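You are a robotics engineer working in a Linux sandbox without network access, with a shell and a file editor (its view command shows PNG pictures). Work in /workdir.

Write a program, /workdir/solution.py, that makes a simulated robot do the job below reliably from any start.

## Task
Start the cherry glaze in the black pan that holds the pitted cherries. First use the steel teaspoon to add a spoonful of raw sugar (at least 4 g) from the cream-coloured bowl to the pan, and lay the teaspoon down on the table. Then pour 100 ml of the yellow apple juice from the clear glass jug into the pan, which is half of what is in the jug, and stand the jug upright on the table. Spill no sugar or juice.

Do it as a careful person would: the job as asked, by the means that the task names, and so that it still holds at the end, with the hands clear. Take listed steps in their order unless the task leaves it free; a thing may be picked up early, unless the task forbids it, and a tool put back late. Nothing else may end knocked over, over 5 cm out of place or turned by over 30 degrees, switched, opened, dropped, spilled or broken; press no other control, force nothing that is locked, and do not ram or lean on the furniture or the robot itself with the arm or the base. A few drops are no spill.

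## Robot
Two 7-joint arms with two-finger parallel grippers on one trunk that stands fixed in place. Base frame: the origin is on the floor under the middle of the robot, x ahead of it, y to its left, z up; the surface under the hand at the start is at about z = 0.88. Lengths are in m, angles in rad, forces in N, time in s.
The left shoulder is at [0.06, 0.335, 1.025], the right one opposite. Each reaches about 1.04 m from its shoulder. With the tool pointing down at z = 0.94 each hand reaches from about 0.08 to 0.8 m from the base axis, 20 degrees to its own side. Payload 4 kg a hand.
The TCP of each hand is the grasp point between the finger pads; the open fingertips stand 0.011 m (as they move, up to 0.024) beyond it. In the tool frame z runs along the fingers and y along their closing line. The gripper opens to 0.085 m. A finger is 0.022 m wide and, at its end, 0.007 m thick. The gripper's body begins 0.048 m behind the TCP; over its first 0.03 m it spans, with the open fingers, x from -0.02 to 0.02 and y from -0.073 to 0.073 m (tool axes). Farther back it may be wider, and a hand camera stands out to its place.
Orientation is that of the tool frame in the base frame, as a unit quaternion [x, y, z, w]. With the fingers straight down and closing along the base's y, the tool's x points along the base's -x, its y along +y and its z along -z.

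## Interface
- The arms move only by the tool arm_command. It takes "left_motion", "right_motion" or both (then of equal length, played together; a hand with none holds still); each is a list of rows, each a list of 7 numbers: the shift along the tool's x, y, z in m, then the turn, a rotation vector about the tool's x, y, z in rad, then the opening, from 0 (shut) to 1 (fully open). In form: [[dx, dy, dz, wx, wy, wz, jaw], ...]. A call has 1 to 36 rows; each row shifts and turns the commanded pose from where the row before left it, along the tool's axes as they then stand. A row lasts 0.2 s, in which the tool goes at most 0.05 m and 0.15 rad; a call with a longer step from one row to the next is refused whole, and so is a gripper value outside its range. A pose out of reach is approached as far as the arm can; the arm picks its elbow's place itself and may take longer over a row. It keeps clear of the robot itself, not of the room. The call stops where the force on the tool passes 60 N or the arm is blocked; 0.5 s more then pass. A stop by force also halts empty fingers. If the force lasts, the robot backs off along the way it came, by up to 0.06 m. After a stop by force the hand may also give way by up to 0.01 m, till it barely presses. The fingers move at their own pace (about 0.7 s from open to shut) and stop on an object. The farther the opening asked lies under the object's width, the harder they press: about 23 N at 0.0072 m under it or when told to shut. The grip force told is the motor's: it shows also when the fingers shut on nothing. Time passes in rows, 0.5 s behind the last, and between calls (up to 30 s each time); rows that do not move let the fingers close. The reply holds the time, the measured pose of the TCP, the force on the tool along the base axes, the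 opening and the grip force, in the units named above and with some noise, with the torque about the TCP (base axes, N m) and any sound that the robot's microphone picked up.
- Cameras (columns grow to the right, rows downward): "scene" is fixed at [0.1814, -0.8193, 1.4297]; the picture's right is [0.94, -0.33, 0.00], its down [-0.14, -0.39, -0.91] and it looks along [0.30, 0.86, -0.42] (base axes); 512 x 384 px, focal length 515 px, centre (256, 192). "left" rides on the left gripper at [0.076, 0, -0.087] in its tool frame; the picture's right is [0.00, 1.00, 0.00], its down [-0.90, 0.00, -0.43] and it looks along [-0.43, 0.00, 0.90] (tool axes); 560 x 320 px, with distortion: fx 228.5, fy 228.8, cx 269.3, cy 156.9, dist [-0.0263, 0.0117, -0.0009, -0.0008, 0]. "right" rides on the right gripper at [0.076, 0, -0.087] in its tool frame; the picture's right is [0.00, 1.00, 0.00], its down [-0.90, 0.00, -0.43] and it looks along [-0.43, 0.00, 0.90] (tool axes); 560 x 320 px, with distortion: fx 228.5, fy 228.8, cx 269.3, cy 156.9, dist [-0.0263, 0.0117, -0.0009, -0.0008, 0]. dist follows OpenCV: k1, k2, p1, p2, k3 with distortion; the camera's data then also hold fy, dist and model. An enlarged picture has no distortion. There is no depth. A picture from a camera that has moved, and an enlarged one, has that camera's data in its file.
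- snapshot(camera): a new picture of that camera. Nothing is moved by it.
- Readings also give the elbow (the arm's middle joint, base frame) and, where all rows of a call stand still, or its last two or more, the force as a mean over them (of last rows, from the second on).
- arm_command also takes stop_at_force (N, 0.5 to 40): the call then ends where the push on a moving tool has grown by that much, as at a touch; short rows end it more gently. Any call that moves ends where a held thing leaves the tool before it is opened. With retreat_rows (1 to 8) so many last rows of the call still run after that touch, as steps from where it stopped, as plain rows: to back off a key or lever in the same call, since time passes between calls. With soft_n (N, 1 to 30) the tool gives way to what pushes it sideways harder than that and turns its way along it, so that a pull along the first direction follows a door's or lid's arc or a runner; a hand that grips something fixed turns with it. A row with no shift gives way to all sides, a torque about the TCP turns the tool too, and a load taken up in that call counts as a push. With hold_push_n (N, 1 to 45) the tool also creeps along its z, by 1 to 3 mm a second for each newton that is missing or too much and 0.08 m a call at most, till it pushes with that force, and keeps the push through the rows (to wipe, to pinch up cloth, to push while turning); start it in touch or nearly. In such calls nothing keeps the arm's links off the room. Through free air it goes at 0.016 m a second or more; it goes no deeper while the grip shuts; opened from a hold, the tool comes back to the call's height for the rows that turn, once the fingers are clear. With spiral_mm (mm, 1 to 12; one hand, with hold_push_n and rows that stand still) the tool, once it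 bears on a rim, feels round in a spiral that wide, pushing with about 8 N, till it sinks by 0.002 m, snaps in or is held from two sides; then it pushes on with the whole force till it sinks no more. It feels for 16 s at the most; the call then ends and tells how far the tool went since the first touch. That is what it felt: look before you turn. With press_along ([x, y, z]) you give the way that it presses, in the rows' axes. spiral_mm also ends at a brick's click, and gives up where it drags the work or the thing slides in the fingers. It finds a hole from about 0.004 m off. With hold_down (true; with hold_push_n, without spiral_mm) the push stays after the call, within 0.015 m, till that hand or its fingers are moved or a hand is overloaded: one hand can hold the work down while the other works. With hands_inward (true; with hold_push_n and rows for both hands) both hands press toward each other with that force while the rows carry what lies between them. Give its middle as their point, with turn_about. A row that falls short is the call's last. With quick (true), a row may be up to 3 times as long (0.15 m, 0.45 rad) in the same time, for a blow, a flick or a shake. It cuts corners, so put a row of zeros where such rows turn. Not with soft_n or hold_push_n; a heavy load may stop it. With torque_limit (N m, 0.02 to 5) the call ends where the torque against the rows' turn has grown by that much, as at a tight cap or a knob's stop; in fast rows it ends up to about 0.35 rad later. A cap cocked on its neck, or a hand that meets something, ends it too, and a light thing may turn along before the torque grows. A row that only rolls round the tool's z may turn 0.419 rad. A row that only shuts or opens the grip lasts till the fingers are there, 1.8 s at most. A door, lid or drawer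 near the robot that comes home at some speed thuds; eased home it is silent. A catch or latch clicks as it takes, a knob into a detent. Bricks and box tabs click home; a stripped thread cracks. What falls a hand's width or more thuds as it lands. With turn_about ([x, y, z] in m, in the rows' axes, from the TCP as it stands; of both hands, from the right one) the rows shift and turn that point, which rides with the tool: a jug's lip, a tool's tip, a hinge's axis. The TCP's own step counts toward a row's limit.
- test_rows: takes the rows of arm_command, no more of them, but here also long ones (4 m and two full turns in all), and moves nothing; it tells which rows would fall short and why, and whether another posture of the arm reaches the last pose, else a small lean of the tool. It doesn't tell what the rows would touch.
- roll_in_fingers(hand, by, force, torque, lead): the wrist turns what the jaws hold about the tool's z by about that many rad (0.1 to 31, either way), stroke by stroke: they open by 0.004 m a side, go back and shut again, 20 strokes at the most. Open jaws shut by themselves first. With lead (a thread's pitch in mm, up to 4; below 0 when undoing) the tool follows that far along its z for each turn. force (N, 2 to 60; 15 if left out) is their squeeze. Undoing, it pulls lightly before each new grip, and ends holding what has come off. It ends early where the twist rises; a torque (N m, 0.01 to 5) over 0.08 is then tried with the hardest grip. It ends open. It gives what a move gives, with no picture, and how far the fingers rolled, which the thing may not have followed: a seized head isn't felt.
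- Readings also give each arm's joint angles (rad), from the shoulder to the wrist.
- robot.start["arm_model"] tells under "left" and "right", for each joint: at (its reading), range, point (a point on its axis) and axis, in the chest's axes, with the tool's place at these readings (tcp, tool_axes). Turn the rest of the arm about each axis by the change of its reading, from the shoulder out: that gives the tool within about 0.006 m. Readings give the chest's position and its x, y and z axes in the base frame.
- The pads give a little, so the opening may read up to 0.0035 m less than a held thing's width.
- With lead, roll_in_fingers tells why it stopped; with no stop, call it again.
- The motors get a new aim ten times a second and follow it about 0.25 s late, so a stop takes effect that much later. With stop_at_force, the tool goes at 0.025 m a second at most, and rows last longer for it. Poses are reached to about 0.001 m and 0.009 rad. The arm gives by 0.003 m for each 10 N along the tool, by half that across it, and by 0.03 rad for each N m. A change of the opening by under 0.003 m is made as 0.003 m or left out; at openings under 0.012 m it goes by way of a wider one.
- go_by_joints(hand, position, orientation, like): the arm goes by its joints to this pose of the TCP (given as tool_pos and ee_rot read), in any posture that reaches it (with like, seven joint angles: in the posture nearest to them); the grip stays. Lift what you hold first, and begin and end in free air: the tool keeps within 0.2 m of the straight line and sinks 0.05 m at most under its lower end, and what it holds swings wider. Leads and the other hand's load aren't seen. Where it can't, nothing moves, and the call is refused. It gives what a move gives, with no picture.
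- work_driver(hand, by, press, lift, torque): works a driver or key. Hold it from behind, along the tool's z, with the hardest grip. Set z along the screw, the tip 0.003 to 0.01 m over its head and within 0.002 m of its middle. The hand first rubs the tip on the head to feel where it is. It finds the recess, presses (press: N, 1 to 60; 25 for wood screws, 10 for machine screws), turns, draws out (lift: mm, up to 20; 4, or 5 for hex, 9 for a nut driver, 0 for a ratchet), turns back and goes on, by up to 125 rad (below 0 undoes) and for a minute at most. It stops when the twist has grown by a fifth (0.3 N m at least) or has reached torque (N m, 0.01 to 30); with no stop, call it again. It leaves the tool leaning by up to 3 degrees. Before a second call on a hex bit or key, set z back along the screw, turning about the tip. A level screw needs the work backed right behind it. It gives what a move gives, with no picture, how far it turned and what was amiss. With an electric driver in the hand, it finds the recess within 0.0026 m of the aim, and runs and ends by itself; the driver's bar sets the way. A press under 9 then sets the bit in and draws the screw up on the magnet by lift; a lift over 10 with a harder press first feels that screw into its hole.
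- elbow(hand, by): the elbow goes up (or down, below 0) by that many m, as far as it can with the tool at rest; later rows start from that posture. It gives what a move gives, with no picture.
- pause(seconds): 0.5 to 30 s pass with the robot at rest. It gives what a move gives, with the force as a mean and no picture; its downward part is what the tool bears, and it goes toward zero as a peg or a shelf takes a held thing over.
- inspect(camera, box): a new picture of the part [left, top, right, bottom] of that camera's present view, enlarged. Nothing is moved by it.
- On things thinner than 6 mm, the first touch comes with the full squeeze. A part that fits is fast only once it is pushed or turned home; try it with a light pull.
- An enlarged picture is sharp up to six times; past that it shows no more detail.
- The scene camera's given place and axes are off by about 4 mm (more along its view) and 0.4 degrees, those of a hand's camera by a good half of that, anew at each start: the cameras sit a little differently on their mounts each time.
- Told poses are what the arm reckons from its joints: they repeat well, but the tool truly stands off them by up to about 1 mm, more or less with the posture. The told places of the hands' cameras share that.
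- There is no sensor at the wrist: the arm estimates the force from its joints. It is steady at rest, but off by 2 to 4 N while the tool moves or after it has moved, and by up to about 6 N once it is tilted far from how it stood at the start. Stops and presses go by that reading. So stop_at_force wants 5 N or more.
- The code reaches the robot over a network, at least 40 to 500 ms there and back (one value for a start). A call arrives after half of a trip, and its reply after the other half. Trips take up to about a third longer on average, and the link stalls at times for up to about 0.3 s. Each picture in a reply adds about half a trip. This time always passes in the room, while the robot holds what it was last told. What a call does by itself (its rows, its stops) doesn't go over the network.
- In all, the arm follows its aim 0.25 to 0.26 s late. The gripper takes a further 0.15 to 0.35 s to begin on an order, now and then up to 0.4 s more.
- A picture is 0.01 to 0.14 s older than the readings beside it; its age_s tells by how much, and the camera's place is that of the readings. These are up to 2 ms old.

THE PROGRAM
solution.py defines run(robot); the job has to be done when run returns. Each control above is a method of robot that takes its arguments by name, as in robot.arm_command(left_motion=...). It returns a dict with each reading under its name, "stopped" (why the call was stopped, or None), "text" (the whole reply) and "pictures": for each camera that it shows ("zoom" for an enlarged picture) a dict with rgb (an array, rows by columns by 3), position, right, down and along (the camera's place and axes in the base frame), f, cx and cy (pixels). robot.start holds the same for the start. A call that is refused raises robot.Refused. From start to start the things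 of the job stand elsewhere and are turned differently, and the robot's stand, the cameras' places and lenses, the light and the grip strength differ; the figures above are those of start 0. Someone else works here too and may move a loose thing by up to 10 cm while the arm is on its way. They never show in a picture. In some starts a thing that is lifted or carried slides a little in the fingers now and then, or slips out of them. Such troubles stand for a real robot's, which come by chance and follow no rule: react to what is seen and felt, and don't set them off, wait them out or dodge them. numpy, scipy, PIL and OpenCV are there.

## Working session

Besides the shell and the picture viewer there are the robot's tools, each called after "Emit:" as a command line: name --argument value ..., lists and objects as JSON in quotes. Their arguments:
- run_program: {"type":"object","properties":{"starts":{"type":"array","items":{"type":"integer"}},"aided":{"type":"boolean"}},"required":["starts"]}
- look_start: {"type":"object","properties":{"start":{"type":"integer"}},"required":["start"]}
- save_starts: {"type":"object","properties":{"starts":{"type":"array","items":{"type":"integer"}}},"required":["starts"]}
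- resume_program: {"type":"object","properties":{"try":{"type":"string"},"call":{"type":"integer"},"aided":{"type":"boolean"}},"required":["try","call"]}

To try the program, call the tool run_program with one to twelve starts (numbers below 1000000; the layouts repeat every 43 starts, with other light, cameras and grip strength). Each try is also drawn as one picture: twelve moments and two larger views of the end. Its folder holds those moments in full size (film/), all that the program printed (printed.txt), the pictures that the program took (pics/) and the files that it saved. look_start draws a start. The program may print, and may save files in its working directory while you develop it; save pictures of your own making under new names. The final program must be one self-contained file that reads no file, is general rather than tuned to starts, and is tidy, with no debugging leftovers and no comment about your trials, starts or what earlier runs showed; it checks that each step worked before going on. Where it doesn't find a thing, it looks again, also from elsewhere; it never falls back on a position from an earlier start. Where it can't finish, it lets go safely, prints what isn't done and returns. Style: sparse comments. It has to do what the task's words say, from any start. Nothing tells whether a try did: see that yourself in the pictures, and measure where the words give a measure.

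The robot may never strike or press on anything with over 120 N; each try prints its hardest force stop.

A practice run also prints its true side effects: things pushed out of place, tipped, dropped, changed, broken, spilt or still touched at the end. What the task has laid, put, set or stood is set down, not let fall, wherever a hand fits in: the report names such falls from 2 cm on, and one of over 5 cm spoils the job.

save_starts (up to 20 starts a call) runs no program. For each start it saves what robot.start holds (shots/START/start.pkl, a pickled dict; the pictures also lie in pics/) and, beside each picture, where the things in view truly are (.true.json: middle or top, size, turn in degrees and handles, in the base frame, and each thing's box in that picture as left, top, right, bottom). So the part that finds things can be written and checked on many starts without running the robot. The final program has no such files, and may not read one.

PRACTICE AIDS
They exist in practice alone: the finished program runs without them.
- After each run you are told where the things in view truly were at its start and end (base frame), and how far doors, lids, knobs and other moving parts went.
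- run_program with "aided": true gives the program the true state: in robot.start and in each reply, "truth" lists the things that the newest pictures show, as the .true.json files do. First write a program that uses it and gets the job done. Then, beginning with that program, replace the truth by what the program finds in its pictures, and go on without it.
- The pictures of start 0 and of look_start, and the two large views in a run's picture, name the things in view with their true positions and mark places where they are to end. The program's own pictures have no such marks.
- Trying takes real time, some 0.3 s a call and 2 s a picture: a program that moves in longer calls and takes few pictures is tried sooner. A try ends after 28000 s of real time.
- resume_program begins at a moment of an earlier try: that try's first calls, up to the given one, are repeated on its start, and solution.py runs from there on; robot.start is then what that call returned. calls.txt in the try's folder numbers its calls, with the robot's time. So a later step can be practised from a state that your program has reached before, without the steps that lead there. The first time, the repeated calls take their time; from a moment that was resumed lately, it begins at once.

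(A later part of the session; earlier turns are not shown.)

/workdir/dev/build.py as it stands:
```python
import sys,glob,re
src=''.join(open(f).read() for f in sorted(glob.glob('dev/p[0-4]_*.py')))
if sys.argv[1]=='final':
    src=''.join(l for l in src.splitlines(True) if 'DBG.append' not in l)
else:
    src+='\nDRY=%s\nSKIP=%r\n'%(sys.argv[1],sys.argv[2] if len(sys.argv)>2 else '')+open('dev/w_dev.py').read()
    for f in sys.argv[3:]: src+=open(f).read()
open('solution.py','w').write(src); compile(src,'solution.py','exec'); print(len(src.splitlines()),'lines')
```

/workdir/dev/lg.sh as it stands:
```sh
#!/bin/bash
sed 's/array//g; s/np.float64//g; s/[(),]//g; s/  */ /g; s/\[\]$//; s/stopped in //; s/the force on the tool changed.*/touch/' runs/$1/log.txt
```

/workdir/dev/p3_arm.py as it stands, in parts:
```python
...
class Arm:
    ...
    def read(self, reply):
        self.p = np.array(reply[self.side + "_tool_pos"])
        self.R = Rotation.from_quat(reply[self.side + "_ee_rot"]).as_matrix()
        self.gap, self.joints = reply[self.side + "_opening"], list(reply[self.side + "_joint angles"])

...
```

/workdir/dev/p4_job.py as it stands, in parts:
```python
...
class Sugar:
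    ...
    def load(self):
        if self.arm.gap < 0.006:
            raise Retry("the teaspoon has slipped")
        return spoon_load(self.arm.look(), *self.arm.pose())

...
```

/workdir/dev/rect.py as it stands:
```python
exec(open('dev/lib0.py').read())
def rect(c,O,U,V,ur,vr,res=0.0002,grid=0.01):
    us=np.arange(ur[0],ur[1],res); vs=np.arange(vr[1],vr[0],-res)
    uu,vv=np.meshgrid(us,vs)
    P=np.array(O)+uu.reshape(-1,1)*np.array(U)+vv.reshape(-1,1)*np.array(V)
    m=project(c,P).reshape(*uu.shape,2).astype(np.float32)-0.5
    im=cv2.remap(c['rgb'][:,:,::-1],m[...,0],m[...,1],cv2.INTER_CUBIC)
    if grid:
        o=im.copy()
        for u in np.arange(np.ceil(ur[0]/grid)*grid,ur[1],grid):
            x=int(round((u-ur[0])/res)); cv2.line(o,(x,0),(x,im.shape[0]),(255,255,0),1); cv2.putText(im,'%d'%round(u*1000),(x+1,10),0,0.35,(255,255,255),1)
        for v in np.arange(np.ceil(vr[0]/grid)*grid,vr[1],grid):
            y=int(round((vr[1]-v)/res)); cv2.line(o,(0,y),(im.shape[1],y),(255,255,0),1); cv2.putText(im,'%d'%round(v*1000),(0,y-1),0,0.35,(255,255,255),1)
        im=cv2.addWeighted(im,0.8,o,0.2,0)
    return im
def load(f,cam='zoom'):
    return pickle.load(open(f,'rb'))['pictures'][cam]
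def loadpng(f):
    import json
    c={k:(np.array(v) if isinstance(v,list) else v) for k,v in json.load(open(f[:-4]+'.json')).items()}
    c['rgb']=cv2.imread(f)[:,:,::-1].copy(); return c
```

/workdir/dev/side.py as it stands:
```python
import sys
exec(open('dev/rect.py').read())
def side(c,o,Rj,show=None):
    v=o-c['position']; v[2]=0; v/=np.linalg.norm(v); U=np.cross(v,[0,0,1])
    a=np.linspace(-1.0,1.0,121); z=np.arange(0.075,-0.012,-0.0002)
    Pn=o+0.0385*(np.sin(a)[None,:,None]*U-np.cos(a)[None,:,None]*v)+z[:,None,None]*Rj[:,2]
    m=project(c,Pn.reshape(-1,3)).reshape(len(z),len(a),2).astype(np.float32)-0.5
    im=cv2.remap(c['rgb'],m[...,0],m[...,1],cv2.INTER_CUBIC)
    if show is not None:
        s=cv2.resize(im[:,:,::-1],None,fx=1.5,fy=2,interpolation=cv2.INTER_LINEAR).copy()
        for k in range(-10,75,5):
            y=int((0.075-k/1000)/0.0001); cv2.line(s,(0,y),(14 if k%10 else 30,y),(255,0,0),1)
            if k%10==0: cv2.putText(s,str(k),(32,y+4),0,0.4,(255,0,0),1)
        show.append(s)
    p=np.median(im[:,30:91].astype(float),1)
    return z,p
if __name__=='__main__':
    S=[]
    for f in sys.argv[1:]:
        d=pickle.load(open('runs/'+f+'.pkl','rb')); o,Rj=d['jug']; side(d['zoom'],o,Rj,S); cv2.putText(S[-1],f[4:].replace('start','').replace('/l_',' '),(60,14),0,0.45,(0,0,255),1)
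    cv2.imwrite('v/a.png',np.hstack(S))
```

View /workdir/v/a.png

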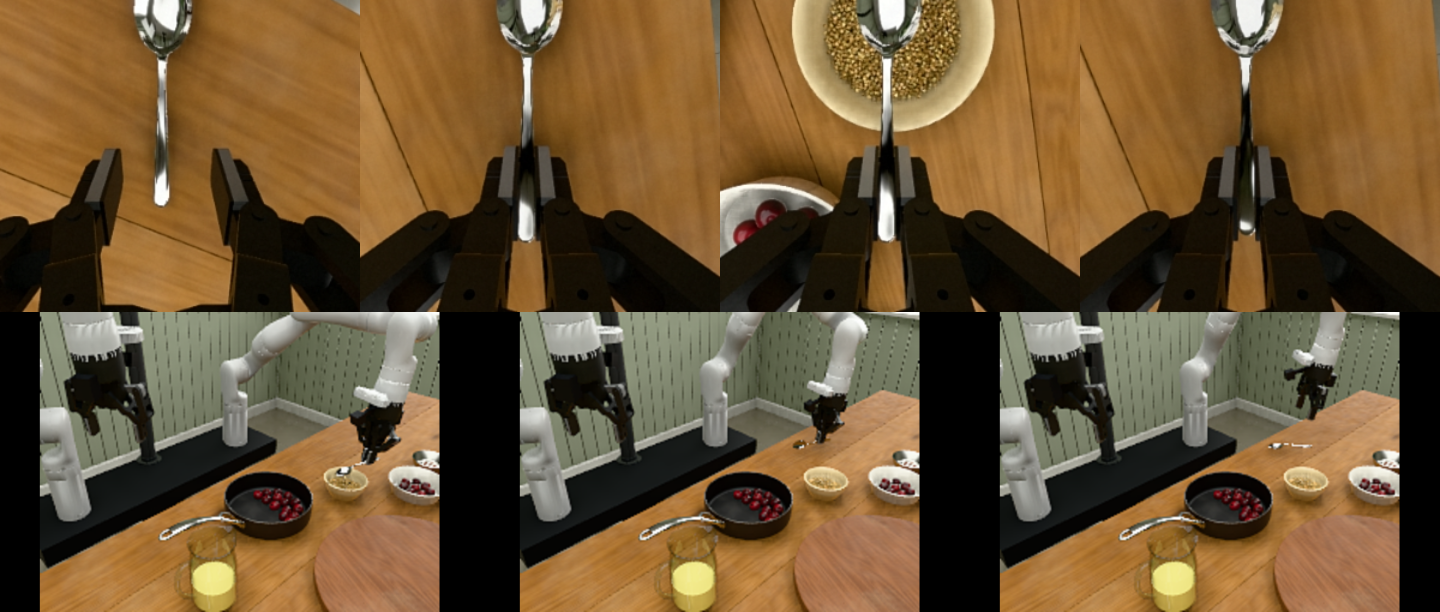

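```bash
cd /workdir && python3 - <<'EOF'
import cv2,pickle,numpy as np,glob
a=cv2.imread('/workdir/runs/029_start89/film/03_50s.png')[130:210,340:460]
a=cv2.resize(a,None,fx=5,fy=5,interpolation=cv2.INTER_CUBIC)
d=pickle.load(open('/workdir/runs/029_start89/l_011.pkl','rb')); b=cv2.resize(d['cam']['rgb'][:,:,::-1][0:200,170:370],(400,400))
cv2.imwrite('/workdir/v/a.png',np.hstack([a,b]))
for n in ('l_008','l_009'):
    d=pickle.load(open(f'/workdir/runs/029_start89/{n}.pkl','rb')); print(d['known']['teaspoon'])
EOF
for s in 86 87 88 89 90 91; do dev/lg.sh 029_start$s | grep -E -A1 'grip left 0 ' | cut -c1-130; done; for s in 027_start5 027_start6 027_start22 027_start41 026_start13 026_start19 026_start27 026_start28 026_start35 026_start36 026_start9 026_start23; do echo $s; dev/lg.sh $s | grep -E -A1 'grip left 0 0.00[6-9]' | cut -c1-130; done
```

```text
{'name': 'teaspoon', 'centre': [0.491, 0.334, 0.887], 'size': [0.14, 0.029, 0.014], 'yaw': -127.0, 'tilt': 0, 'foot_top_z': [0.88, 0.894], 'handles': [[0.503, 0.35, 0.887]]}
{'name': 'teaspoon', 'centre': [0.491, 0.334, 0.887], 'size': [0.14, 0.029, 0.014], 'yaw': -127.0, 'tilt': 0, 'foot_top_z': [0.88, 0.894], 'handles': [[0.503, 0.35, 0.887]]}
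 24.5 grip left 0 0.008 z 1.0
 29.6 #006 spoon_in_hand [0.4 1.2 5. ] [-5. -3.9 0.1] 'true' [-2.8 -0.2 0.1] 1 
 23.4 grip left 0 0.0079 z 1.3
 27.1 #006 spoon_in_hand [ 0.7 -0.1 -7.2] [-1.9 6. 0.2] 'true' [-0.3 -0.8 0. ] 0 
 20.9 grip left 0 0.0084 z 1.5
 23.5 #006 spoon_in_hand [ 3.3 -1.1 -4.6] [-0.4 3.7 -0.3] 'true' [ 4.6 -0.4 -0.3] 0 
 21.7 grip left 0 0.0079 z 1.6
 25.3 #006 spoon_in_hand [-0.3 -2.5 -9.1] [-3.5 7. -0.9] 'true' [ 3.2 -1.5 -4.9] 8 
--
 82.2 grip left 0 0.0083 z 1.7
 85.0 #012 spoon_in_hand [-0.1 -1. 2. ] [-3.3 -1.5 -0.4] 'true' [3.6 0. 1. ] 2 
 20.6 grip left 0 0.0081 z 1.7
 24.9 #006 spoon_in_hand [-2. 0. 3.8] [-3.3 -3. -0.3] 'true' [2.4 0.7 0.8] 1 
 27.2 grip left 0 0.0081 z 1.4
 35.8 #006 spoon_in_hand [ 1. -0.6 0.8] [-8.3 -0.6 -0.9] 'true' [ 1.2 -0.8 0.1] 5 
027_start5
 40.0 grip left 0 0.0084 z 1.3
 47.7 #007 spoon_in_hand [ -1.8 2.3 -10.9] [0.1 8.4 0.9] 'true' [-0.4 0.1 -5.4] 8 
--
 84.3 grip left 0 0.008 z 1.3
 86.2 #012 spoon_in_hand [ 0.1 2.5 -0.6] [-0.2 0.4 1.1] 'true' [1.5 0.9 0.4] 2 
027_start6
 20.4 grip left 0 0.0085 z 0.4
 25.1 #004 spoon_in_hand [ 1.7 -0.7 -4.9] [ 0.9 3.8 -0.1] 'true' [4.8 0.2 0.3] 2 
027_start22
 26.4 grip left 0 0.0081 z 1.1
 35.2 #004 spoon_in_hand [-2.3 1.4 -6.3] [-1.7 5.4 0.3] 'true' [-0.6 0.2 -2.3] 5 
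027_start41
 20.0 grip left 0 0.0083 z 1.5
 24.6 #004 spoon_in_hand [ 2.6 -0.4 1.1] [-11.4 -1.1 -1.6] 'true' [ 4.4 -0.7 0.5] 8 
--
 64.1 grip left 0 0.008 z 0.8
 65.4 stop row 3 left hand: the held thing left the tool; the commanded pose is now the 
--
 87.9 grip left 0 0.0083 z 1.3
 89.9 #014 spoon_in_hand [ 1.8 1.2 -3. ] [1.5 2.8 0.4] 'true' [ 3.7 -0.4 0.4] 3 
026_start13
 48.3 grip left 0 0.008 z 1.6
 55.0 #008 spoon_in_hand [-1.3 2.8 1.7] [-3.7 -1.2 1.5] 'true' [-0.9 0.3 0.7] 2 
026_start19
 20.9 grip left 0 0.0082 z 1.0
 26.0 #004 spoon_in_hand [-0.3 -1.3 3.2] [-6.3 -2.4 -1.1] 'true' [ 0. 0.1 -0.7] 3 
026_start27
 25.7 grip left 0 0.0081 z 0.9
 35.5 #004 spoon_in_hand [-2.7 -1.2 -7.8] [-0.5 6.2 0.1] 'true' [-3. 1.4 -1.7] 7 
--
 67.3 grip left 0 0.0081 z 1.2
 69.3 #008 spoon_in_hand [ 0.3 -0.9 0.7] [-5.8 -0.5 0. ] 'true' [ 0.4 1.2 -0.4] 2 
026_start28
 27.7 grip left 0 0.008 z 1.2
 34.9 #004 spoon_in_hand [-0.6 -2.8 2.7] [-0.6 -1.9 -0.7] 'true' [-0.8 -0. 0.1] 1 
026_start35
 28.8 grip left 0 0.0084 z 1.1
 37.7 #004 spoon_in_hand [1.3 0.7 5.9] [-8.9 -4.4 -1.8] 'true' [ 2. -0.5 0. ] 8 
026_start36
 22.9 grip left 0 0.0079 z 1.6
 26.7 stop row 10 left hand: the held thing left the tool; the commanded pose is now the
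--
 52.6 grip left 0 0.0079 z 1.5
 56.9 #007 spoon_in_hand [ 1.8 -0.2 -0.7] [-2.3 0. -0.8] 'true' [-1.2 -0.8 0.1] 0 
026_start9
 25.2 grip left 0 0.0084 z 2.0
 29.7 #004 spoon_in_hand [-0. 0.7 -2.4] [-2.4 1.9 0.9] 'true' [ 0.5 -0.7 -1.6] 4 
026_start23
 26.5 grip left 0 0.0081 z 1.8
 30.2 #004 spoon_in_hand [-1.3 -0.8 6.9] [-2.1 -5.4 -0.4] 'true' [-3.2 -0.9 0.3] 1 
```

View /workdir/v/a.png

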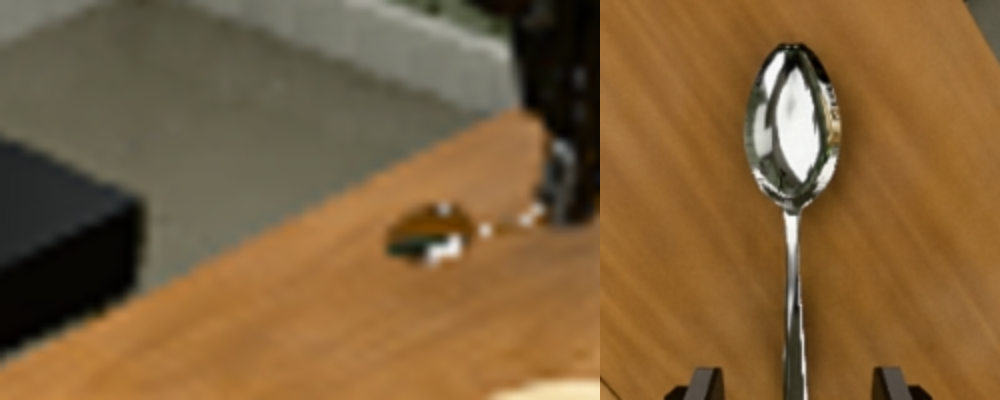

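```bash
cd /workdir && python3 dev/build.py 0 ''
```

```text
1014 lines
```

Emit:
run_program --starts '[92,93,94,95,96,97,98,99,100,101,102,103]' --aided true

```text
start 92: the program ran to its end; ended at 284 s after 197 calls; force stops 0; side effects: none; picture: runs/032_start92/film.png
truly, at the start (base frame, m): teaspoon middle [0.524, 0.325, 0.887], turned 158.0 degrees; cream sugar bowl middle [0.66, 0.15, 0.905], turned -90.0 degrees; black pan middle [0.58, -0.145, 0.933], turned -90.0 degrees; wooden table top [0.7, 0.0, 0.88], turned -90.0 degrees; glass juice jug middle [0.68, -0.313, 0.948], turned -90.0 degrees; pitted cherry middle [0.527, -0.029, 0.895], turned -2.0 degrees; pitted cherry middle [0.537, -0.007, 0.895], turned -30.0 degrees; pitted cherry middle [0.555, -0.028, 0.895], turned -78.0 degrees; pitted cherry middle [0.555, 0.014, 0.895], turned 32.0 degrees; pitted cherry middle [0.569, -0.002, 0.895], turned -103.0 degrees; pitted cherry middle [0.586, -0.031, 0.896], turned -159.0 degrees; pitted cherry middle [0.581, 0.021, 0.895], turned -51.0 degrees; pitted cherry middle [0.594, -0.004, 0.895], turned 180.0 degrees; pitted cherry middle [0.618, -0.026, 0.895], turned 127.0 degrees; pitted cherry middle [0.627, -0.047, 0.895], turned 81.0 degrees; pitted cherry middle [0.613, 0.013, 0.895], turned -143.0 degrees
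truly, at the end (base frame, m): teaspoon middle [0.529, 0.323, 0.887], turned -105.0 degrees; cream sugar bowl middle [0.66, 0.15, 0.905], turned -90.0 degrees; black pan middle [0.58, -0.145, 0.933], turned -90.0 degrees; wooden table top [0.7, 0.0, 0.88], turned -90.0 degrees; glass juice jug middle [0.671, -0.303, 0.948], turned -94.0 degrees; lime middle [0.85, -0.395, 0.924], turned -87.0 degrees; lime middle [0.883, -0.342, 0.925], turned -92.0 degrees; lime middle [0.864, -0.471, 0.925], turned -90.0 degrees; green apple middle [0.911, -0.415, 0.935], turned -90.0 degrees; pitted cherry middle [0.625, -0.07, 0.897], turned 109.0 degrees; green apple middle [0.959, -0.348, 0.936], turned -90.0 degrees; pitted cherry middle [0.648, -0.055, 0.896], turned 110.0 degrees; lime middle [0.964, -0.437, 0.961], turned -75.0 degrees; pitted cherry middle [0.583, -0.055, 0.897], turned 135.0 degrees; pitted cherry middle [0.549, -0.064, 0.896], turned -139.0 degrees; pitted cherry middle [0.526, -0.066, 0.896], turned 99.0 degrees
Done, with 93 ml of juice poured
t 283.6

start 93: the program ran to its end; ended at 147 s after 92 calls; force stops 0; side effects: none; picture: runs/032_start93/film.png
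truly, at the start (base frame, m): teaspoon middle [0.39, 0.356, 0.887], turned 55.0 degrees; cream sugar bowl middle [0.61, 0.2, 0.905], turned -90.0 degrees; black pan middle [0.53, -0.095, 0.933], turned -90.0 degrees; wooden table top [0.65, 0.05, 0.88], turned -90.0 degrees; glass juice jug middle [0.63, -0.263, 0.948], turned -90.0 degrees; pitted cherry middle [0.477, 0.021, 0.895], turned -2.0 degrees; pitted cherry middle [0.505, 0.022, 0.895], turned -78.0 degrees; pitted cherry middle [0.487, 0.043, 0.895], turned -30.0 degrees; pitted cherry middle [0.536, 0.019, 0.896], turned -159.0 degrees; pitted cherry middle [0.505, 0.064, 0.895], turned 32.0 degrees; pitted cherry middle [0.519, 0.048, 0.895], turned -103.0 degrees; pitted cherry middle [0.531, 0.071, 0.895], turned -51.0 degrees; pitted cherry middle [0.544, 0.046, 0.895], turned 180.0 degrees; pitted cherry middle [0.577, 0.003, 0.895], turned 81.0 degrees; pitted cherry middle [0.568, 0.024, 0.895], turned 127.0 degrees; pitted cherry middle [0.6, -0.004, 0.895], turned 153.0 degrees
truly, at the end (base frame, m): teaspoon middle [0.45, 0.356, 0.887], turned -105.0 degrees; cream sugar bowl middle [0.609, 0.196, 0.905], turned -91.0 degrees; black pan middle [0.53, -0.095, 0.933], turned -90.0 degrees; wooden table top [0.65, 0.05, 0.88], turned -90.0 degrees; glass juice jug middle [0.629, -0.262, 0.948], turned -90.0 degrees; lime middle [0.8, -0.345, 0.924], turned -87.0 degrees; lime middle [0.833, -0.292, 0.925], turned -92.0 degrees; lime middle [0.814, -0.421, 0.925], turned -90.0 degrees; green apple middle [0.861, -0.365, 0.935], turned -90.0 degrees; pitted cherry middle [0.556, -0.047, 0.896], turned 173.0 degrees; green apple middle [0.909, -0.298, 0.936], turned -90.0 degrees; lime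 middle [0.914, -0.387, 0.961], turned -75.0 degrees; red cherry middle [0.705, 0.343, 0.896], turned 160.0 degrees; pitted cherry middle [0.464, -0.05, 0.895], turned 151.0 degrees; green apple middle [0.896, -0.442, 0.934], turned -90.0 degrees; pitted cherry middle [0.5, -0.03, 0.896], turned 46.0 degrees
Done, with 112 ml of juice poured
t 146.8

start 94: the program ran to its end; ended at 149 s after 97 calls; force stops 0; side effects: none; picture: runs/032_start94/film.png
truly, at the start (base frame, m): teaspoon middle [0.489, 0.244, 0.887], turned 80.0 degrees; cream sugar bowl middle [0.61, 0.15, 0.905], turned -90.0 degrees; black pan middle [0.53, -0.145, 0.933], turned -90.0 degrees; wooden table top [0.65, 0.0, 0.88], turned -90.0 degrees; glass juice jug middle [0.63, -0.313, 0.948], turned -90.0 degrees; pitted cherry middle [0.505, 0.014, 0.895], turned 32.0 degrees; pitted cherry middle [0.531, 0.021, 0.895], turned -51.0 degrees; pitted cherry middle [0.487, -0.007, 0.895], turned -30.0 degrees; pitted cherry middle [0.519, -0.002, 0.895], turned -103.0 degrees; pitted cherry middle [0.477, -0.029, 0.895], turned -2.0 degrees; pitted cherry middle [0.563, 0.013, 0.895], turned -143.0 degrees; pitted cherry middle [0.544, -0.004, 0.895], turned 180.0 degrees; pitted cherry middle [0.505, -0.028, 0.895], turned -78.0 degrees; pitted cherry middle [0.536, -0.031, 0.896], turned -159.0 degrees; pitted cherry middle [0.583, -0.002, 0.895], turned 102.0 degrees; pitted cherry middle [0.568, -0.026, 0.895], turned 127.0 degrees
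truly, at the end (base frame, m): teaspoon middle [0.483, 0.248, 0.887], turned -105.0 degrees; cream sugar bowl middle [0.609, 0.146, 0.905], turned -91.0 degrees; black pan middle [0.53, -0.145, 0.933], turned -90.0 degrees; wooden table top [0.65, 0.0, 0.88], turned -90.0 degrees; glass juice jug middle [0.625, -0.316, 0.948], turned -95.0 degrees; lime middle [0.8, -0.395, 0.924], turned -87.0 degrees; lime middle [0.833, -0.342, 0.925], turned -92.0 degrees; lime middle [0.814, -0.471, 0.925], turned -90.0 degrees; green apple middle [0.861, -0.415, 0.935], turned -90.0 degrees; pitted cherry middle [0.545, -0.087, 0.895], turned -5.0 degrees; green apple middle [0.909, -0.348, 0.936], turned -90.0 degrees; lime middle [0.914, -0.437, 0.961], turned -75.0 degrees; steel stone dish middle [0.705, 0.44, 0.895], turned -90.0 degrees; cherry stone middle [0.704, 0.418, 0.887], turned -168.0 degrees; green apple middle [0.896, -0.492, 0.934], turned -90.0 degrees; pitted cherry middle [0.574, -0.067, 0.895], turned 41.0 degrees
Done, with 102 ml of juice poured
t 149.0

start 95: the program ran to its end; ended at 144 s after 96 calls; force stops 0; side effects: none; picture: runs/032_start95/film.png
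truly, at the start (base frame, m): teaspoon middle [0.455, 0.29, 0.887], turned -31.0 degrees; cream sugar bowl middle [0.61, 0.25, 0.905], turned -90.0 degrees; black pan middle [0.53, -0.045, 0.933], turned -90.0 degrees; wooden table top [0.65, 0.1, 0.88], turned -90.0 degrees; glass juice jug middle [0.63, -0.213, 0.948], turned -90.0 degrees; pitted cherry middle [0.505, 0.114, 0.895], turned 32.0 degrees; pitted cherry middle [0.487, 0.093, 0.895], turned -30.0 degrees; pitted cherry middle [0.531, 0.121, 0.895], turned -51.0 degrees; pitted cherry middle [0.477, 0.071, 0.895], turned -2.0 degrees; pitted cherry middle [0.519, 0.098, 0.895], turned -103.0 degrees; pitted cherry middle [0.505, 0.072, 0.895], turned -78.0 degrees; pitted cherry middle [0.544, 0.096, 0.895], turned 180.0 degrees; pitted cherry middle [0.563, 0.113, 0.895], turned -143.0 degrees; pitted cherry middle [0.536, 0.069, 0.896], turned -159.0 degrees; pitted cherry middle [0.583, 0.098, 0.895], turned 102.0 degrees; pitted cherry middle [0.568, 0.074, 0.895], turned 127.0 degrees
truly, at the end (base frame, m): teaspoon middle [0.453, 0.285, 0.887], turned -105.0 degrees; cream sugar bowl middle [0.61, 0.249, 0.905], turned -90.0 degrees; black pan middle [0.53, -0.045, 0.933], turned -90.0 degrees; wooden table top [0.65, 0.1, 0.88], turned -90.0 degrees; glass juice jug middle [0.63, -0.213, 0.948], turned -90.0 degrees; lime middle [0.8, -0.295, 0.924], turned -87.0 degrees; lime middle [0.833, -0.242, 0.925], turned -92.0 degrees; lime middle [0.814, -0.371, 0.925], turned -90.0 degrees; green apple middle [0.861, -0.315, 0.935], turned -90.0 degrees; pitted cherry middle [0.557, -0.031, 0.895], turned 8.0 degrees; pitted cherry middle [0.516, -0.013, 0.896], turned -98.0 degrees; green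 apple middle [0.909, -0.248, 0.936], turned -90.0 degrees; lime middle [0.914, -0.337, 0.961], turned -75.0 degrees; red cherry middle [0.705, 0.393, 0.896], turned 160.0 degrees; green apple middle [0.896, -0.392, 0.934], turned -90.0 degrees; red cherry middle [0.711, 0.367, 0.896], turned -149.0 degrees
Done, with 105 ml of juice poured
t 143.4

start 96: the program ran to its end; ended at 207 s after 112 calls; force stops 0; side effects: none; picture: runs/032_start96/film.png
truly, at the start (base frame, m): teaspoon middle [0.405, 0.352, 0.887], turned -63.0 degrees; cream sugar bowl middle [0.61, 0.15, 0.905], turned -90.0 degrees; black pan middle [0.53, -0.145, 0.933], turned -90.0 degrees; wooden table top [0.65, 0.0, 0.88], turned -90.0 degrees; glass juice jug middle [0.63, -0.313, 0.948], turned -90.0 degrees; pitted cherry middle [0.487, -0.007, 0.895], turned -30.0 degrees; pitted cherry middle [0.505, 0.014, 0.895], turned 32.0 degrees; pitted cherry middle [0.477, -0.029, 0.895], turned -2.0 degrees; pitted cherry middle [0.531, 0.021, 0.895], turned -51.0 degrees; pitted cherry middle [0.519, -0.002, 0.895], turned -103.0 degrees; pitted cherry middle [0.505, -0.028, 0.895], turned -78.0 degrees; pitted cherry middle [0.544, -0.004, 0.895], turned 180.0 degrees; pitted cherry middle [0.563, 0.013, 0.895], turned -143.0 degrees; pitted cherry middle [0.536, -0.031, 0.896], turned -159.0 degrees; pitted cherry middle [0.568, -0.026, 0.895], turned 127.0 degrees; pitted cherry middle [0.583, -0.002, 0.895], turned 102.0 degrees
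truly, at the end (base frame, m): teaspoon middle [0.446, 0.198, 0.887], turned -105.0 degrees; cream sugar bowl middle [0.609, 0.147, 0.905], turned -91.0 degrees; black pan middle [0.53, -0.145, 0.933], turned -90.0 degrees; wooden table top [0.65, 0.0, 0.88], turned -90.0 degrees; glass juice jug middle [0.628, -0.312, 0.948], turned -91.0 degrees; lime middle [0.8, -0.395, 0.924], turned -87.0 degrees; lime middle [0.833, -0.342, 0.925], turned -92.0 degrees; lime middle [0.814, -0.471, 0.925], turned -90.0 degrees; green apple middle [0.861, -0.415, 0.935], turned -90.0 degrees; pitted cherry middle [0.542, -0.093, 0.896], turned -47.0 degrees; green apple middle [0.909, -0.348, 0.936], turned -90.0 degrees; lime middle [0.914, -0.437, 0.961], turned -75.0 degrees; steel stone dish middle [0.705, 0.44, 0.895], turned -90.0 degrees; cherry stone middle [0.704, 0.418, 0.887], turned -168.0 degrees; green apple middle [0.896, -0.492, 0.934], turned -90.0 degrees; red cherry middle [0.705, 0.293, 0.896], turned 160.0 degrees
Done, with 102 ml of juice poured
t 205.4

start 97: the program ran to its end; ended at 187 s after 94 calls; force stops 0; side effects: none; picture: runs/032_start97/film.png
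truly, at the start (base frame, m): teaspoon middle [0.391, 0.383, 0.887], turned -73.0 degrees; cream sugar bowl middle [0.549, 0.186, 0.905], turned -174.0 degrees; black pan middle [0.53, -0.095, 0.933], turned -90.0 degrees; wooden table top [0.65, 0.05, 0.88], turned -90.0 degrees; glass juice jug middle [0.63, -0.263, 0.948], turned -90.0 degrees; pitted cherry middle [0.505, 0.064, 0.895], turned 32.0 degrees; pitted cherry middle [0.487, 0.043, 0.895], turned -30.0 degrees; pitted cherry middle [0.531, 0.071, 0.895], turned -51.0 degrees; pitted cherry middle [0.519, 0.048, 0.895], turned -103.0 degrees; pitted cherry middle [0.477, 0.021, 0.895], turned -2.0 degrees; pitted cherry middle [0.505, 0.022, 0.895], turned -78.0 degrees; pitted cherry middle [0.544, 0.046, 0.895], turned 180.0 degrees; pitted cherry middle [0.563, 0.063, 0.895], turned -143.0 degrees; pitted cherry middle [0.536, 0.019, 0.896], turned -159.0 degrees; pitted cherry middle [0.583, 0.048, 0.895], turned 102.0 degrees; pitted cherry middle [0.568, 0.024, 0.895], turned 127.0 degrees
truly, at the end (base frame, m): teaspoon middle [0.447, 0.382, 0.887], turned -105.0 degrees; cream sugar bowl middle [0.548, 0.182, 0.905], turned -174.0 degrees; black pan middle [0.53, -0.095, 0.933], turned -90.0 degrees; wooden table top [0.65, 0.05, 0.88], turned -90.0 degrees; glass juice jug middle [0.628, -0.26, 0.948], turned -90.0 degrees; lime middle [0.8, -0.345, 0.924], turned -87.0 degrees; lime middle [0.833, -0.292, 0.925], turned -92.0 degrees; lime middle [0.814, -0.421, 0.925], turned -90.0 degrees; green apple middle [0.861, -0.365, 0.935], turned -90.0 degrees; pitted cherry middle [0.516, -0.047, 0.896], turned -67.0 degrees; green apple middle [0.909, -0.298, 0.936], turned -90.0 degrees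; lime middle [0.914, -0.387, 0.961], turned -75.0 degrees; red cherry middle [0.705, 0.343, 0.896], turned 160.0 degrees; pitted cherry middle [0.601, -0.015, 0.897], turned -167.0 degrees; pitted cherry middle [0.535, -0.017, 0.896], turned -1.0 degrees; green apple middle [0.896, -0.442, 0.934], turned -90.0 degrees
Done, with 103 ml of juice poured
t 184.8

start 98: the program ran to its end; ended at 180 s after 114 calls; force stops 0; side effects: none; picture: runs/032_start98/film.png
truly, at the start (base frame, m): teaspoon middle [0.475, 0.361, 0.887], turned 42.0 degrees; cream sugar bowl middle [0.61, 0.2, 0.905], turned -90.0 degrees; black pan middle [0.53, -0.095, 0.933], turned -90.0 degrees; wooden table top [0.65, 0.05, 0.88], turned -90.0 degrees; glass juice jug middle [0.63, -0.263, 0.948], turned -90.0 degrees; pitted cherry middle [0.487, 0.043, 0.895], turned -30.0 degrees; pitted cherry middle [0.505, 0.064, 0.895], turned 32.0 degrees; pitted cherry middle [0.477, 0.021, 0.895], turned -2.0 degrees; pitted cherry middle [0.519, 0.048, 0.895], turned -103.0 degrees; pitted cherry middle [0.531, 0.071, 0.895], turned -51.0 degrees; pitted cherry middle [0.505, 0.022, 0.895], turned -78.0 degrees; pitted cherry middle [0.544, 0.046, 0.895], turned 180.0 degrees; pitted cherry middle [0.536, 0.019, 0.896], turned -159.0 degrees; pitted cherry middle [0.563, 0.063, 0.895], turned -143.0 degrees; pitted cherry middle [0.568, 0.024, 0.895], turned 127.0 degrees; pitted cherry middle [0.583, 0.048, 0.895], turned 102.0 degrees
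truly, at the end (base frame, m): teaspoon middle [0.471, 0.365, 0.887], turned -105.0 degrees; cream sugar bowl middle [0.608, 0.194, 0.905], turned -92.0 degrees; black pan middle [0.53, -0.095, 0.933], turned -90.0 degrees; wooden table top [0.65, 0.05, 0.88], turned -90.0 degrees; glass juice jug middle [0.626, -0.265, 0.948], turned -95.0 degrees; lime middle [0.8, -0.345, 0.924], turned -87.0 degrees; lime middle [0.833, -0.292, 0.925], turned -92.0 degrees; lime middle [0.814, -0.421, 0.925], turned -90.0 degrees; green apple middle [0.861, -0.365, 0.935], turned -90.0 degrees; green apple middle [0.909, -0.298, 0.936], turned -90.0 degrees; lime middle [0.914, -0.387, 0.961], turned -75.0 degrees; red cherry middle [0.705, 0.343, 0.896], turned 160.0 degrees; pitted cherry middle [0.566, -0.021, 0.895], turned 172.0 degrees; green apple middle [0.896, -0.442, 0.934], turned -90.0 degrees; red cherry middle [0.711, 0.317, 0.896], turned -149.0 degrees; red cherry middle [0.723, 0.363, 0.896], turned 110.0 degrees
Trouble: stopped in row 9 (left hand): the held thing left the tool; the commanded pose is now the measured one
Done, with 107 ml of juice poured
t 179.7

start 99: the program ran to its end; ended at 219 s after 124 calls; force stops 0; side effects: none; picture: runs/032_start99/film.png
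truly, at the start (base frame, m): teaspoon middle [0.392, 0.266, 0.887], turned 52.0 degrees; cream sugar bowl middle [0.61, 0.2, 0.905], turned -90.0 degrees; black pan middle [0.53, -0.095, 0.933], turned -90.0 degrees; wooden table top [0.65, 0.05, 0.88], turned -90.0 degrees; glass juice jug middle [0.63, -0.263, 0.948], turned -90.0 degrees; pitted cherry middle [0.505, 0.064, 0.895], turned 32.0 degrees; pitted cherry middle [0.487, 0.043, 0.895], turned -30.0 degrees; pitted cherry middle [0.531, 0.071, 0.895], turned -51.0 degrees; pitted cherry middle [0.519, 0.048, 0.895], turned -103.0 degrees; pitted cherry middle [0.477, 0.021, 0.895], turned -2.0 degrees; pitted cherry middle [0.505, 0.022, 0.895], turned -78.0 degrees; pitted cherry middle [0.544, 0.046, 0.895], turned 180.0 degrees; pitted cherry middle [0.563, 0.063, 0.895], turned -143.0 degrees; pitted cherry middle [0.536, 0.019, 0.896], turned -159.0 degrees; pitted cherry middle [0.583, 0.048, 0.895], turned 102.0 degrees; pitted cherry middle [0.568, 0.024, 0.895], turned 127.0 degrees
truly, at the end (base frame, m): teaspoon middle [0.447, 0.262, 0.887], turned -105.0 degrees; cream sugar bowl middle [0.61, 0.2, 0.905], turned -90.0 degrees; black pan middle [0.53, -0.095, 0.933], turned -90.0 degrees; wooden table top [0.65, 0.05, 0.88], turned -90.0 degrees; glass juice jug middle [0.629, -0.259, 0.948], turned -89.0 degrees; lime middle [0.8, -0.345, 0.924], turned -87.0 degrees; lime middle [0.833, -0.292, 0.925], turned -92.0 degrees; lime middle [0.814, -0.421, 0.925], turned -90.0 degrees; green apple middle [0.861, -0.365, 0.935], turned -90.0 degrees; pitted cherry middle [0.582, -0.064, 0.895], turned 23.0 degrees; pitted cherry middle [0.6, -0.042, 0.895], turned 87.0 degrees; green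 apple middle [0.909, -0.298, 0.936], turned -90.0 degrees; lime middle [0.914, -0.387, 0.961], turned -75.0 degrees; pitted cherry middle [0.524, -0.034, 0.895], turned 27.0 degrees; red cherry middle [0.705, 0.343, 0.896], turned 160.0 degrees; green apple middle [0.896, -0.442, 0.934], turned -90.0 degrees
Trouble: the teaspoon has slipped in the fingers
Done, with 103 ml of juice poured
t 218.0

start 100: the program ran to its end; ended at 147 s after 95 calls; force stops 0; side effects: none; picture: runs/032_start100/film.png
truly, at the start (base frame, m): teaspoon middle [0.399, 0.312, 0.887], turned -90.0 degrees; cream sugar bowl middle [0.61, 0.15, 0.905], turned -90.0 degrees; black pan middle [0.53, -0.145, 0.933], turned -90.0 degrees; wooden table top [0.65, 0.0, 0.88], turned -90.0 degrees; glass juice jug middle [0.63, -0.313, 0.948], turned -90.0 degrees; pitted cherry middle [0.477, -0.028, 0.895], turned -2.0 degrees; pitted cherry middle [0.505, -0.028, 0.895], turned -78.0 degrees; pitted cherry middle [0.487, -0.007, 0.895], turned -30.0 degrees; pitted cherry middle [0.536, -0.031, 0.896], turned -159.0 degrees; pitted cherry middle [0.519, -0.002, 0.895], turned -103.0 degrees; pitted cherry middle [0.505, 0.014, 0.895], turned 32.0 degrees; pitted cherry middle [0.544, -0.004, 0.895], turned 180.0 degrees; pitted cherry middle [0.577, -0.047, 0.895], turned 81.0 degrees; pitted cherry middle [0.568, -0.026, 0.895], turned 127.0 degrees; pitted cherry middle [0.531, 0.021, 0.895], turned -51.0 degrees; pitted cherry middle [0.6, -0.053, 0.895], turned 153.0 degrees
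truly, at the end (base frame, m): teaspoon middle [0.448, 0.311, 0.887], turned -105.0 degrees; cream sugar bowl middle [0.609, 0.147, 0.905], turned -91.0 degrees; black pan middle [0.53, -0.145, 0.933], turned -90.0 degrees; wooden table top [0.65, 0.0, 0.88], turned -90.0 degrees; glass juice jug middle [0.63, -0.313, 0.948], turned -90.0 degrees; lime middle [0.8, -0.394, 0.924], turned -87.0 degrees; lime middle [0.834, -0.342, 0.925], turned -92.0 degrees; lime middle [0.814, -0.471, 0.925], turned -90.0 degrees; green apple middle [0.861, -0.415, 0.935], turned -90.0 degrees; pitted cherry middle [0.591, -0.103, 0.895], turned -35.0 degrees; green apple middle [0.909, -0.348, 0.936], turned -90.0 degrees; lime middle [0.914, -0.437, 0.961], turned -75.0 degrees; pitted cherry middle [0.575, -0.078, 0.896], turned -93.0 degrees; pitted cherry middle [0.548, -0.079, 0.898], turned 20.0 degrees; green apple middle [0.896, -0.492, 0.934], turned -90.0 degrees; steel stone dish middle [0.705, 0.44, 0.895], turned -90.0 degrees
Done, with 102 ml of juice poured
t 146.3

start 101: the program ran to its end; ended at 173 s after 96 calls; force stops 0; side effects: none; picture: runs/032_start101/film.png
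truly, at the start (base frame, m): teaspoon middle [0.393, 0.252, 0.887], turned 162.0 degrees; cream sugar bowl middle [0.56, 0.2, 0.905], turned -90.0 degrees; black pan middle [0.48, -0.095, 0.933], turned -90.0 degrees; wooden table top [0.6, 0.05, 0.88], turned -90.0 degrees; glass juice jug middle [0.58, -0.263, 0.948], turned -90.0 degrees; pitted cherry middle [0.427, 0.021, 0.895], turned -2.0 degrees; pitted cherry middle [0.455, 0.022, 0.895], turned -78.0 degrees; pitted cherry middle [0.437, 0.043, 0.895], turned -30.0 degrees; pitted cherry middle [0.486, 0.019, 0.896], turned -159.0 degrees; pitted cherry middle [0.469, 0.048, 0.895], turned -103.0 degrees; pitted cherry middle [0.455, 0.064, 0.895], turned 32.0 degrees; pitted cherry middle [0.527, 0.003, 0.895], turned 81.0 degrees; pitted cherry middle [0.494, 0.046, 0.895], turned 180.0 degrees; pitted cherry middle [0.518, 0.024, 0.895], turned 127.0 degrees; pitted cherry middle [0.481, 0.071, 0.895], turned -51.0 degrees; pitted cherry middle [0.55, -0.004, 0.895], turned 153.0 degrees
truly, at the end (base frame, m): teaspoon middle [0.398, 0.262, 0.887], turned -105.0 degrees; cream sugar bowl middle [0.559, 0.197, 0.905], turned -91.0 degrees; black pan middle [0.48, -0.095, 0.933], turned -90.0 degrees; wooden table top [0.6, 0.05, 0.88], turned -90.0 degrees; glass juice jug middle [0.581, -0.264, 0.948], turned -92.0 degrees; lime middle [0.75, -0.345, 0.924], turned -87.0 degrees; lime middle [0.783, -0.292, 0.925], turned -92.0 degrees; lime middle [0.764, -0.421, 0.925], turned -90.0 degrees; green apple middle [0.811, -0.365, 0.935], turned -90.0 degrees; pitted cherry middle [0.464, -0.082, 0.895], turned -1.0 degrees; red cherry middle [0.655, 0.343, 0.896], turned 160.0 degrees; red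 cherry middle [0.673, 0.363, 0.896], turned 110.0 degrees; cherry stone middle [0.644, 0.486, 0.887], turned -43.0 degrees; red cherry middle [0.661, 0.317, 0.896], turned -149.0 degrees; cherry stone middle [0.643, 0.498, 0.887], turned -90.0 degrees; steel stone dish middle [0.655, 0.49, 0.895], turned -90.0 degrees
Done, with 99 ml of juice poured
t 171.8

start 102: the program ran to its end; ended at 232 s after 146 calls; force stops 0; side effects: none; picture: runs/032_start102/film.png
truly, at the start (base frame, m): teaspoon middle [0.474, 0.315, 0.887], turned 13.0 degrees; cream sugar bowl middle [0.61, 0.2, 0.905], turned -90.0 degrees; black pan middle [0.53, -0.095, 0.933], turned -90.0 degrees; wooden table top [0.65, 0.05, 0.88], turned -90.0 degrees; glass juice jug middle [0.63, -0.263, 0.948], turned -90.0 degrees; pitted cherry middle [0.487, 0.043, 0.895], turned -30.0 degrees; pitted cherry middle [0.505, 0.064, 0.895], turned 32.0 degrees; pitted cherry middle [0.477, 0.021, 0.895], turned -2.0 degrees; pitted cherry middle [0.519, 0.048, 0.895], turned -103.0 degrees; pitted cherry middle [0.531, 0.071, 0.895], turned -51.0 degrees; pitted cherry middle [0.505, 0.022, 0.895], turned -78.0 degrees; pitted cherry middle [0.544, 0.046, 0.895], turned 180.0 degrees; pitted cherry middle [0.536, 0.019, 0.896], turned -159.0 degrees; pitted cherry middle [0.563, 0.063, 0.895], turned -143.0 degrees; pitted cherry middle [0.568, 0.024, 0.895], turned 127.0 degrees; pitted cherry middle [0.583, 0.048, 0.895], turned 102.0 degrees
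truly, at the end (base frame, m): teaspoon middle [0.474, 0.32, 0.887], turned -105.0 degrees; cream sugar bowl middle [0.609, 0.198, 0.905], turned -91.0 degrees; black pan middle [0.53, -0.095, 0.933], turned -90.0 degrees; wooden table top [0.65, 0.05, 0.88], turned -90.0 degrees; glass juice jug middle [0.613, -0.175, 0.948], turned -86.0 degrees; pitted cherry middle [0.548, -0.026, 0.897], turned 178.0 degrees; pitted cherry middle [0.514, -0.027, 0.897], turned -82.0 degrees; lime middle [0.8, -0.345, 0.924], turned -87.0 degrees; pitted cherry middle [0.593, -0.012, 0.896], turned 39.0 degrees; lime middle [0.833, -0.292, 0.925], turned -92.0 degrees; pitted cherry middle [0.585, 0.028, 0.896], turned 38.0 degrees; pitted cherry middle [0.505, 0.023, 0.896], turned -148.0 degrees; pitted cherry middle [0.549, 0.037, 0.896], turned 6.0 degrees; lime middle [0.814, -0.421, 0.925], turned -90.0 degrees; green apple middle [0.861, -0.365, 0.935], turned -90.0 degrees; pitted cherry middle [0.447, 0.011, 0.895], turned -70.0 degrees
Trouble: stopped in row 3 (left hand): the held thing left the tool; the commanded pose is now the measured one
Trouble: the jug has slid in the fingers
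Done, with 107 ml of juice poured
t 231.0

start 103: the program ran to its end; ended at 177 s after 112 calls; force stops 0; side effects: none; picture: runs/032_start103/film.png
truly, at the start (base frame, m): teaspoon middle [0.409, 0.388, 0.887], turned -146.0 degrees; cream sugar bowl middle [0.61, 0.2, 0.905], turned -90.0 degrees; black pan middle [0.53, -0.095, 0.933], turned -90.0 degrees; wooden table top [0.65, 0.05, 0.88], turned -90.0 degrees; glass juice jug middle [0.63, -0.263, 0.948], turned -90.0 degrees; pitted cherry middle [0.505, 0.064, 0.895], turned 32.0 degrees; pitted cherry middle [0.487, 0.043, 0.895], turned -30.0 degrees; pitted cherry middle [0.531, 0.071, 0.895], turned -51.0 degrees; pitted cherry middle [0.519, 0.048, 0.895], turned -103.0 degrees; pitted cherry middle [0.477, 0.021, 0.895], turned -2.0 degrees; pitted cherry middle [0.505, 0.022, 0.895], turned -78.0 degrees; pitted cherry middle [0.544, 0.046, 0.895], turned 180.0 degrees; pitted cherry middle [0.563, 0.063, 0.895], turned -143.0 degrees; pitted cherry middle [0.536, 0.019, 0.896], turned -159.0 degrees; pitted cherry middle [0.583, 0.048, 0.895], turned 102.0 degrees; pitted cherry middle [0.568, 0.024, 0.895], turned 127.0 degrees
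truly, at the end (base frame, m): teaspoon middle [0.448, 0.397, 0.887], turned -105.0 degrees; cream sugar bowl middle [0.609, 0.198, 0.905], turned -91.0 degrees; black pan middle [0.53, -0.095, 0.933], turned -90.0 degrees; wooden table top [0.65, 0.05, 0.88], turned -90.0 degrees; glass juice jug middle [0.63, -0.264, 0.948], turned -89.0 degrees; lime middle [0.8, -0.345, 0.924], turned -87.0 degrees; lime middle [0.833, -0.292, 0.925], turned -92.0 degrees; lime middle [0.814, -0.421, 0.925], turned -90.0 degrees; green apple middle [0.861, -0.365, 0.935], turned -90.0 degrees; lime middle [0.914, -0.387, 0.961], turned -75.0 degrees; green apple middle [0.909, -0.298, 0.936], turned -90.0 degrees; pitted cherry middle [0.509, -0.048, 0.896], turned 79.0 degrees; red cherry middle [0.705, 0.343, 0.896], turned 160.0 degrees; green apple middle [0.896, -0.442, 0.934], turned -90.0 degrees; red cherry middle [0.711, 0.317, 0.896], turned -149.0 degrees; red cherry middle [0.723, 0.363, 0.896], turned 110.0 degrees
Trouble: stopped in row 5 (left hand): the held thing left the tool; the commanded pose is now the measured one
Done, with 108 ml of juice poured
t 176.6
```

```bash
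cd /workdir; L=""; for s in 92 93 94 95 96 97 98 99 100 101 102 103; do [ -f runs/032_start$s/side_b.pkl ] && L="$L 032_start$s/side_b"; done; for s in 86 87 88 89 90 91; do [ -f runs/029_start$s/side_b.pkl ] && L="$L 029_start$s/side_b"; done; echo $L; cat > dev/side2.py <<'EOF'
import sys
src=open('dev/side.py').read().split("if __name__")[0]; exec(src)
rows=[]
for f in sys.argv[1:]:
    S=[]
    for t in 'ab':
        d=pickle.load(open('runs/'+f[:-1]+t+'.pkl','rb')); o,Rj=d['jug']; side(d['zoom'],o,Rj,S)
    im=np.hstack([S[0][150:,:110],S[1][150:,:110]]); cv2.putText(im,f[4:].replace('start','').split('/')[0],(60,14),0,0.5,(0,0,255),2); rows.append(im)
n=6
while len(rows)%n: rows.append(rows[0]*0)
for k in range(0,len(rows),n): cv2.imwrite('v/%s.png'%'abc'[k//n],np.hstack(rows[k:k+n]))
EOF
python3 dev/side2.py $L; dev/lg.sh 032_start92 | cut -c1-150 | sed -n '/Juice.work/,$p'
```

```text
032_start92/side_b 032_start93/side_b 032_start94/side_b 032_start95/side_b 032_start96/side_b 032_start97/side_b 032_start98/side_b 032_start99/side_b 032_start100/side_b 032_start101/side_b 032_start102/side_b 032_start103/side_b 029_start86/side_b 029_start87/side_b 029_start88/side_b 029_start89/side_b 029_start90/side_b 029_start91/side_b
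 79.7 -- Juice.work
 83.6 #013 find_juice [0.1 0.1] [0.63 0.9]
 87.1 #014 find_juice [-1.4 2.2] [1.0 1.0]
 87.1 #015 find_jug_handle 90 90.0 [0.17 0.03]
 91.5 #016 juice_level [-1.5 2.4] 49.3 
 91.5 #017 find_pan [1.4 5.8] [0.73 0.95]
 91.5 #017 find_pan_handle 268 
 96.8 grip right 0 0.0112 z 1.3
 96.8 #018 juice_level [-1.1 2. ] 49.4 
 100.5 #019 jug_in_hand 0 [-0.3 -0.2 2.7] -0.0 'true' [ 0.2 -0.3 -0.2] -0.2 [0.99 0.0]
 104.3 #020 jug_in_hand 0 [-0. -0.4 2.5] -0.0 'true' [ 0.2 -0.3 -0.2] 0.5 [0.99 0.0]
 104.3 #021 find_pan [1.5 5.5] [0.73 0.94]
 110.4 #022 jug_in_hand 30 [-0.2 -0.1 2.3] 0.3 'true' [ 0.9 0.5 -0.7] -0.2 [0.99 0.0]
 114.1 #023 jug_in_hand 46 [-0.3 -0.1 2.5] 0.1 'true' [1.3 0.3 0.7] 0.3 [1.0 0.0]
 116.6 #024 jug_in_hand 48 [-0.5 0.1 1.7] 0.1 'true' [1.2 0.8 0.5] -0.1 [1.0 0.0]
 116.6 pour from 200
 133.5 poured
 133.5 -- Juice.put_down
 137.9 #025 jug_in_hand 30 [ 5.6 0.1 22.5] -6.1 'true' [7.3 0.7 5.7] -8.0 [0.96 1.1]
 143.6 stop row 5 right hand: touch
 145.1 stop row 4 right hand: touch
 146.9 grip right 0.6 0.0512 z 13.1
 146.9 #026 juice_level [-0.6 3.5] 45.3 
 148.8 -- Juice.work
 151.6 #027 find_juice [0.1 0.5] [0.85 0.88]
 154.6 #028 find_juice [-1.4 2.4] [1.0 1.0]
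 154.6 #029 find_jug_handle 90 91.0 [0.16 0.03]
 159.3 #030 juice_level [-1.4 2.4] 45.2 
 159.3 #031 find_pan [2. 5.8] [0.65 0.95]
 159.3 #031 find_pan_handle 268 
 165.5 grip right 0 0.0112 z 0.3
 165.5 #032 juice_level [-1.3 3. ] 45.1 
 169.1 #033 jug_in_hand 0 [-0.5 0.1 2.1] -0.0 'true' [-0. 0.9 -0.1] -0.3 [0.99 0.0]
 172.7 #034 jug_in_hand 0 [-0.4 0.3 0.5] 0.0 'true' [ 0.3 0.9 -0.3] -0.2 [0.99 0.0]
 172.7 #035 find_pan [1.6 6. ] [0.69 0.98]
 178.5 #036 jug_in_hand 30 [-0.2 0.4 1.7] 0.1 'true' [0.6 1.1 0.1] -0.1 [0.99 0.0]
 182.1 #037 jug_in_hand 46 [-0.5 0.1 0.9] 0.6 'true' [ 1.1 0.2 -0.4] 0.3 [1.0 0.0]
 184.7 #038 jug_in_hand 48 [-0.1 0.3 1.1] 0.3 'true' [ 1.2 1. -0.6] -0.4 [1.0 0.0]
 184.7 pour from 184
 201.3 poured
 201.3 -- Juice.put_down
 205.0 #039 jug_in_hand 30 [2. 0.4 5.2] -2.1 'true' [3.6 0.8 1.5] -3.3 [0.98 -0.7]
 212.1 stop row 8 right hand: touch
 213.6 stop row 4 right hand: touch
 215.4 grip right 0.6 0.0508 z 5.8
 215.4 #040 juice_level [-1.3 2.6] 29.5 
 217.2 -- Juice.work
 220.2 #041 find_juice [0.3 0.6] [0.79 0.88]
 223.0 #042 find_juice [-1.3 2.9] [0.97 1.0]
 223.0 #043 find_jug_handle 88 89.0 [0.18 0.04]
 228.2 #044 juice_level [-1.3 2.6] 30.2 
 228.2 #045 find_pan [3.4 1.6] [0.52 0.53]
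 228.2 #045 find_pan_handle 268 
 234.1 grip right 0 0.0112 z 0.6
 234.1 #046 juice_level [-1.2 2.6] 29.8 
 236.8 #047 jug_in_hand 0 [-0.1 -0.2 0.8] -0.0 'true' [ 0.6 0.9 -0.4] -0.3 [0.97 0.0]
 240.6 #048 jug_in_hand 1 [-0.1 -0.2 1. ] -0.0 'true' [0.9 1.4 0. ] 0.4 [0.96 0.0]
 240.6 #049 find_pan [3.2 1.2] [0.5 0.51]
 246.2 #050 jug_in_hand 30 [-0.2 -0.1 0.8] 0.3 'true' [ 0.5 1. -0.4] -0.2 [1.0 0.0]
 249.9 #051 jug_in_hand 46 [-0.3 -0.1 1.7] 0.2 'true' [0.9 1.3 0.5] 0.1 [1.0 0.0]
 252.4 #052 jug_in_hand 48 [-0.4 0.1 2.5] 0.7 'true' [1.8 0.9 0.5] 0.1 [1.0 0.0]
 252.4 pour from 120
 268.1 poured
 268.1 -- Juice.put_down
 271.9 #053 jug_in_hand 30 [ 3.4 -0.2 4.3] -2.3 'true' [4.1 1.1 2.6] -2.9 [0.99 0.2]
 278.5 stop row 7 right hand: touch
 280.0 stop row 4 right hand: touch
 281.8 grip right 0.6 0.0508 z 5.5
 281.8 #054 juice_level [-1.7 1.7] 26.3 
 283.6 end
```

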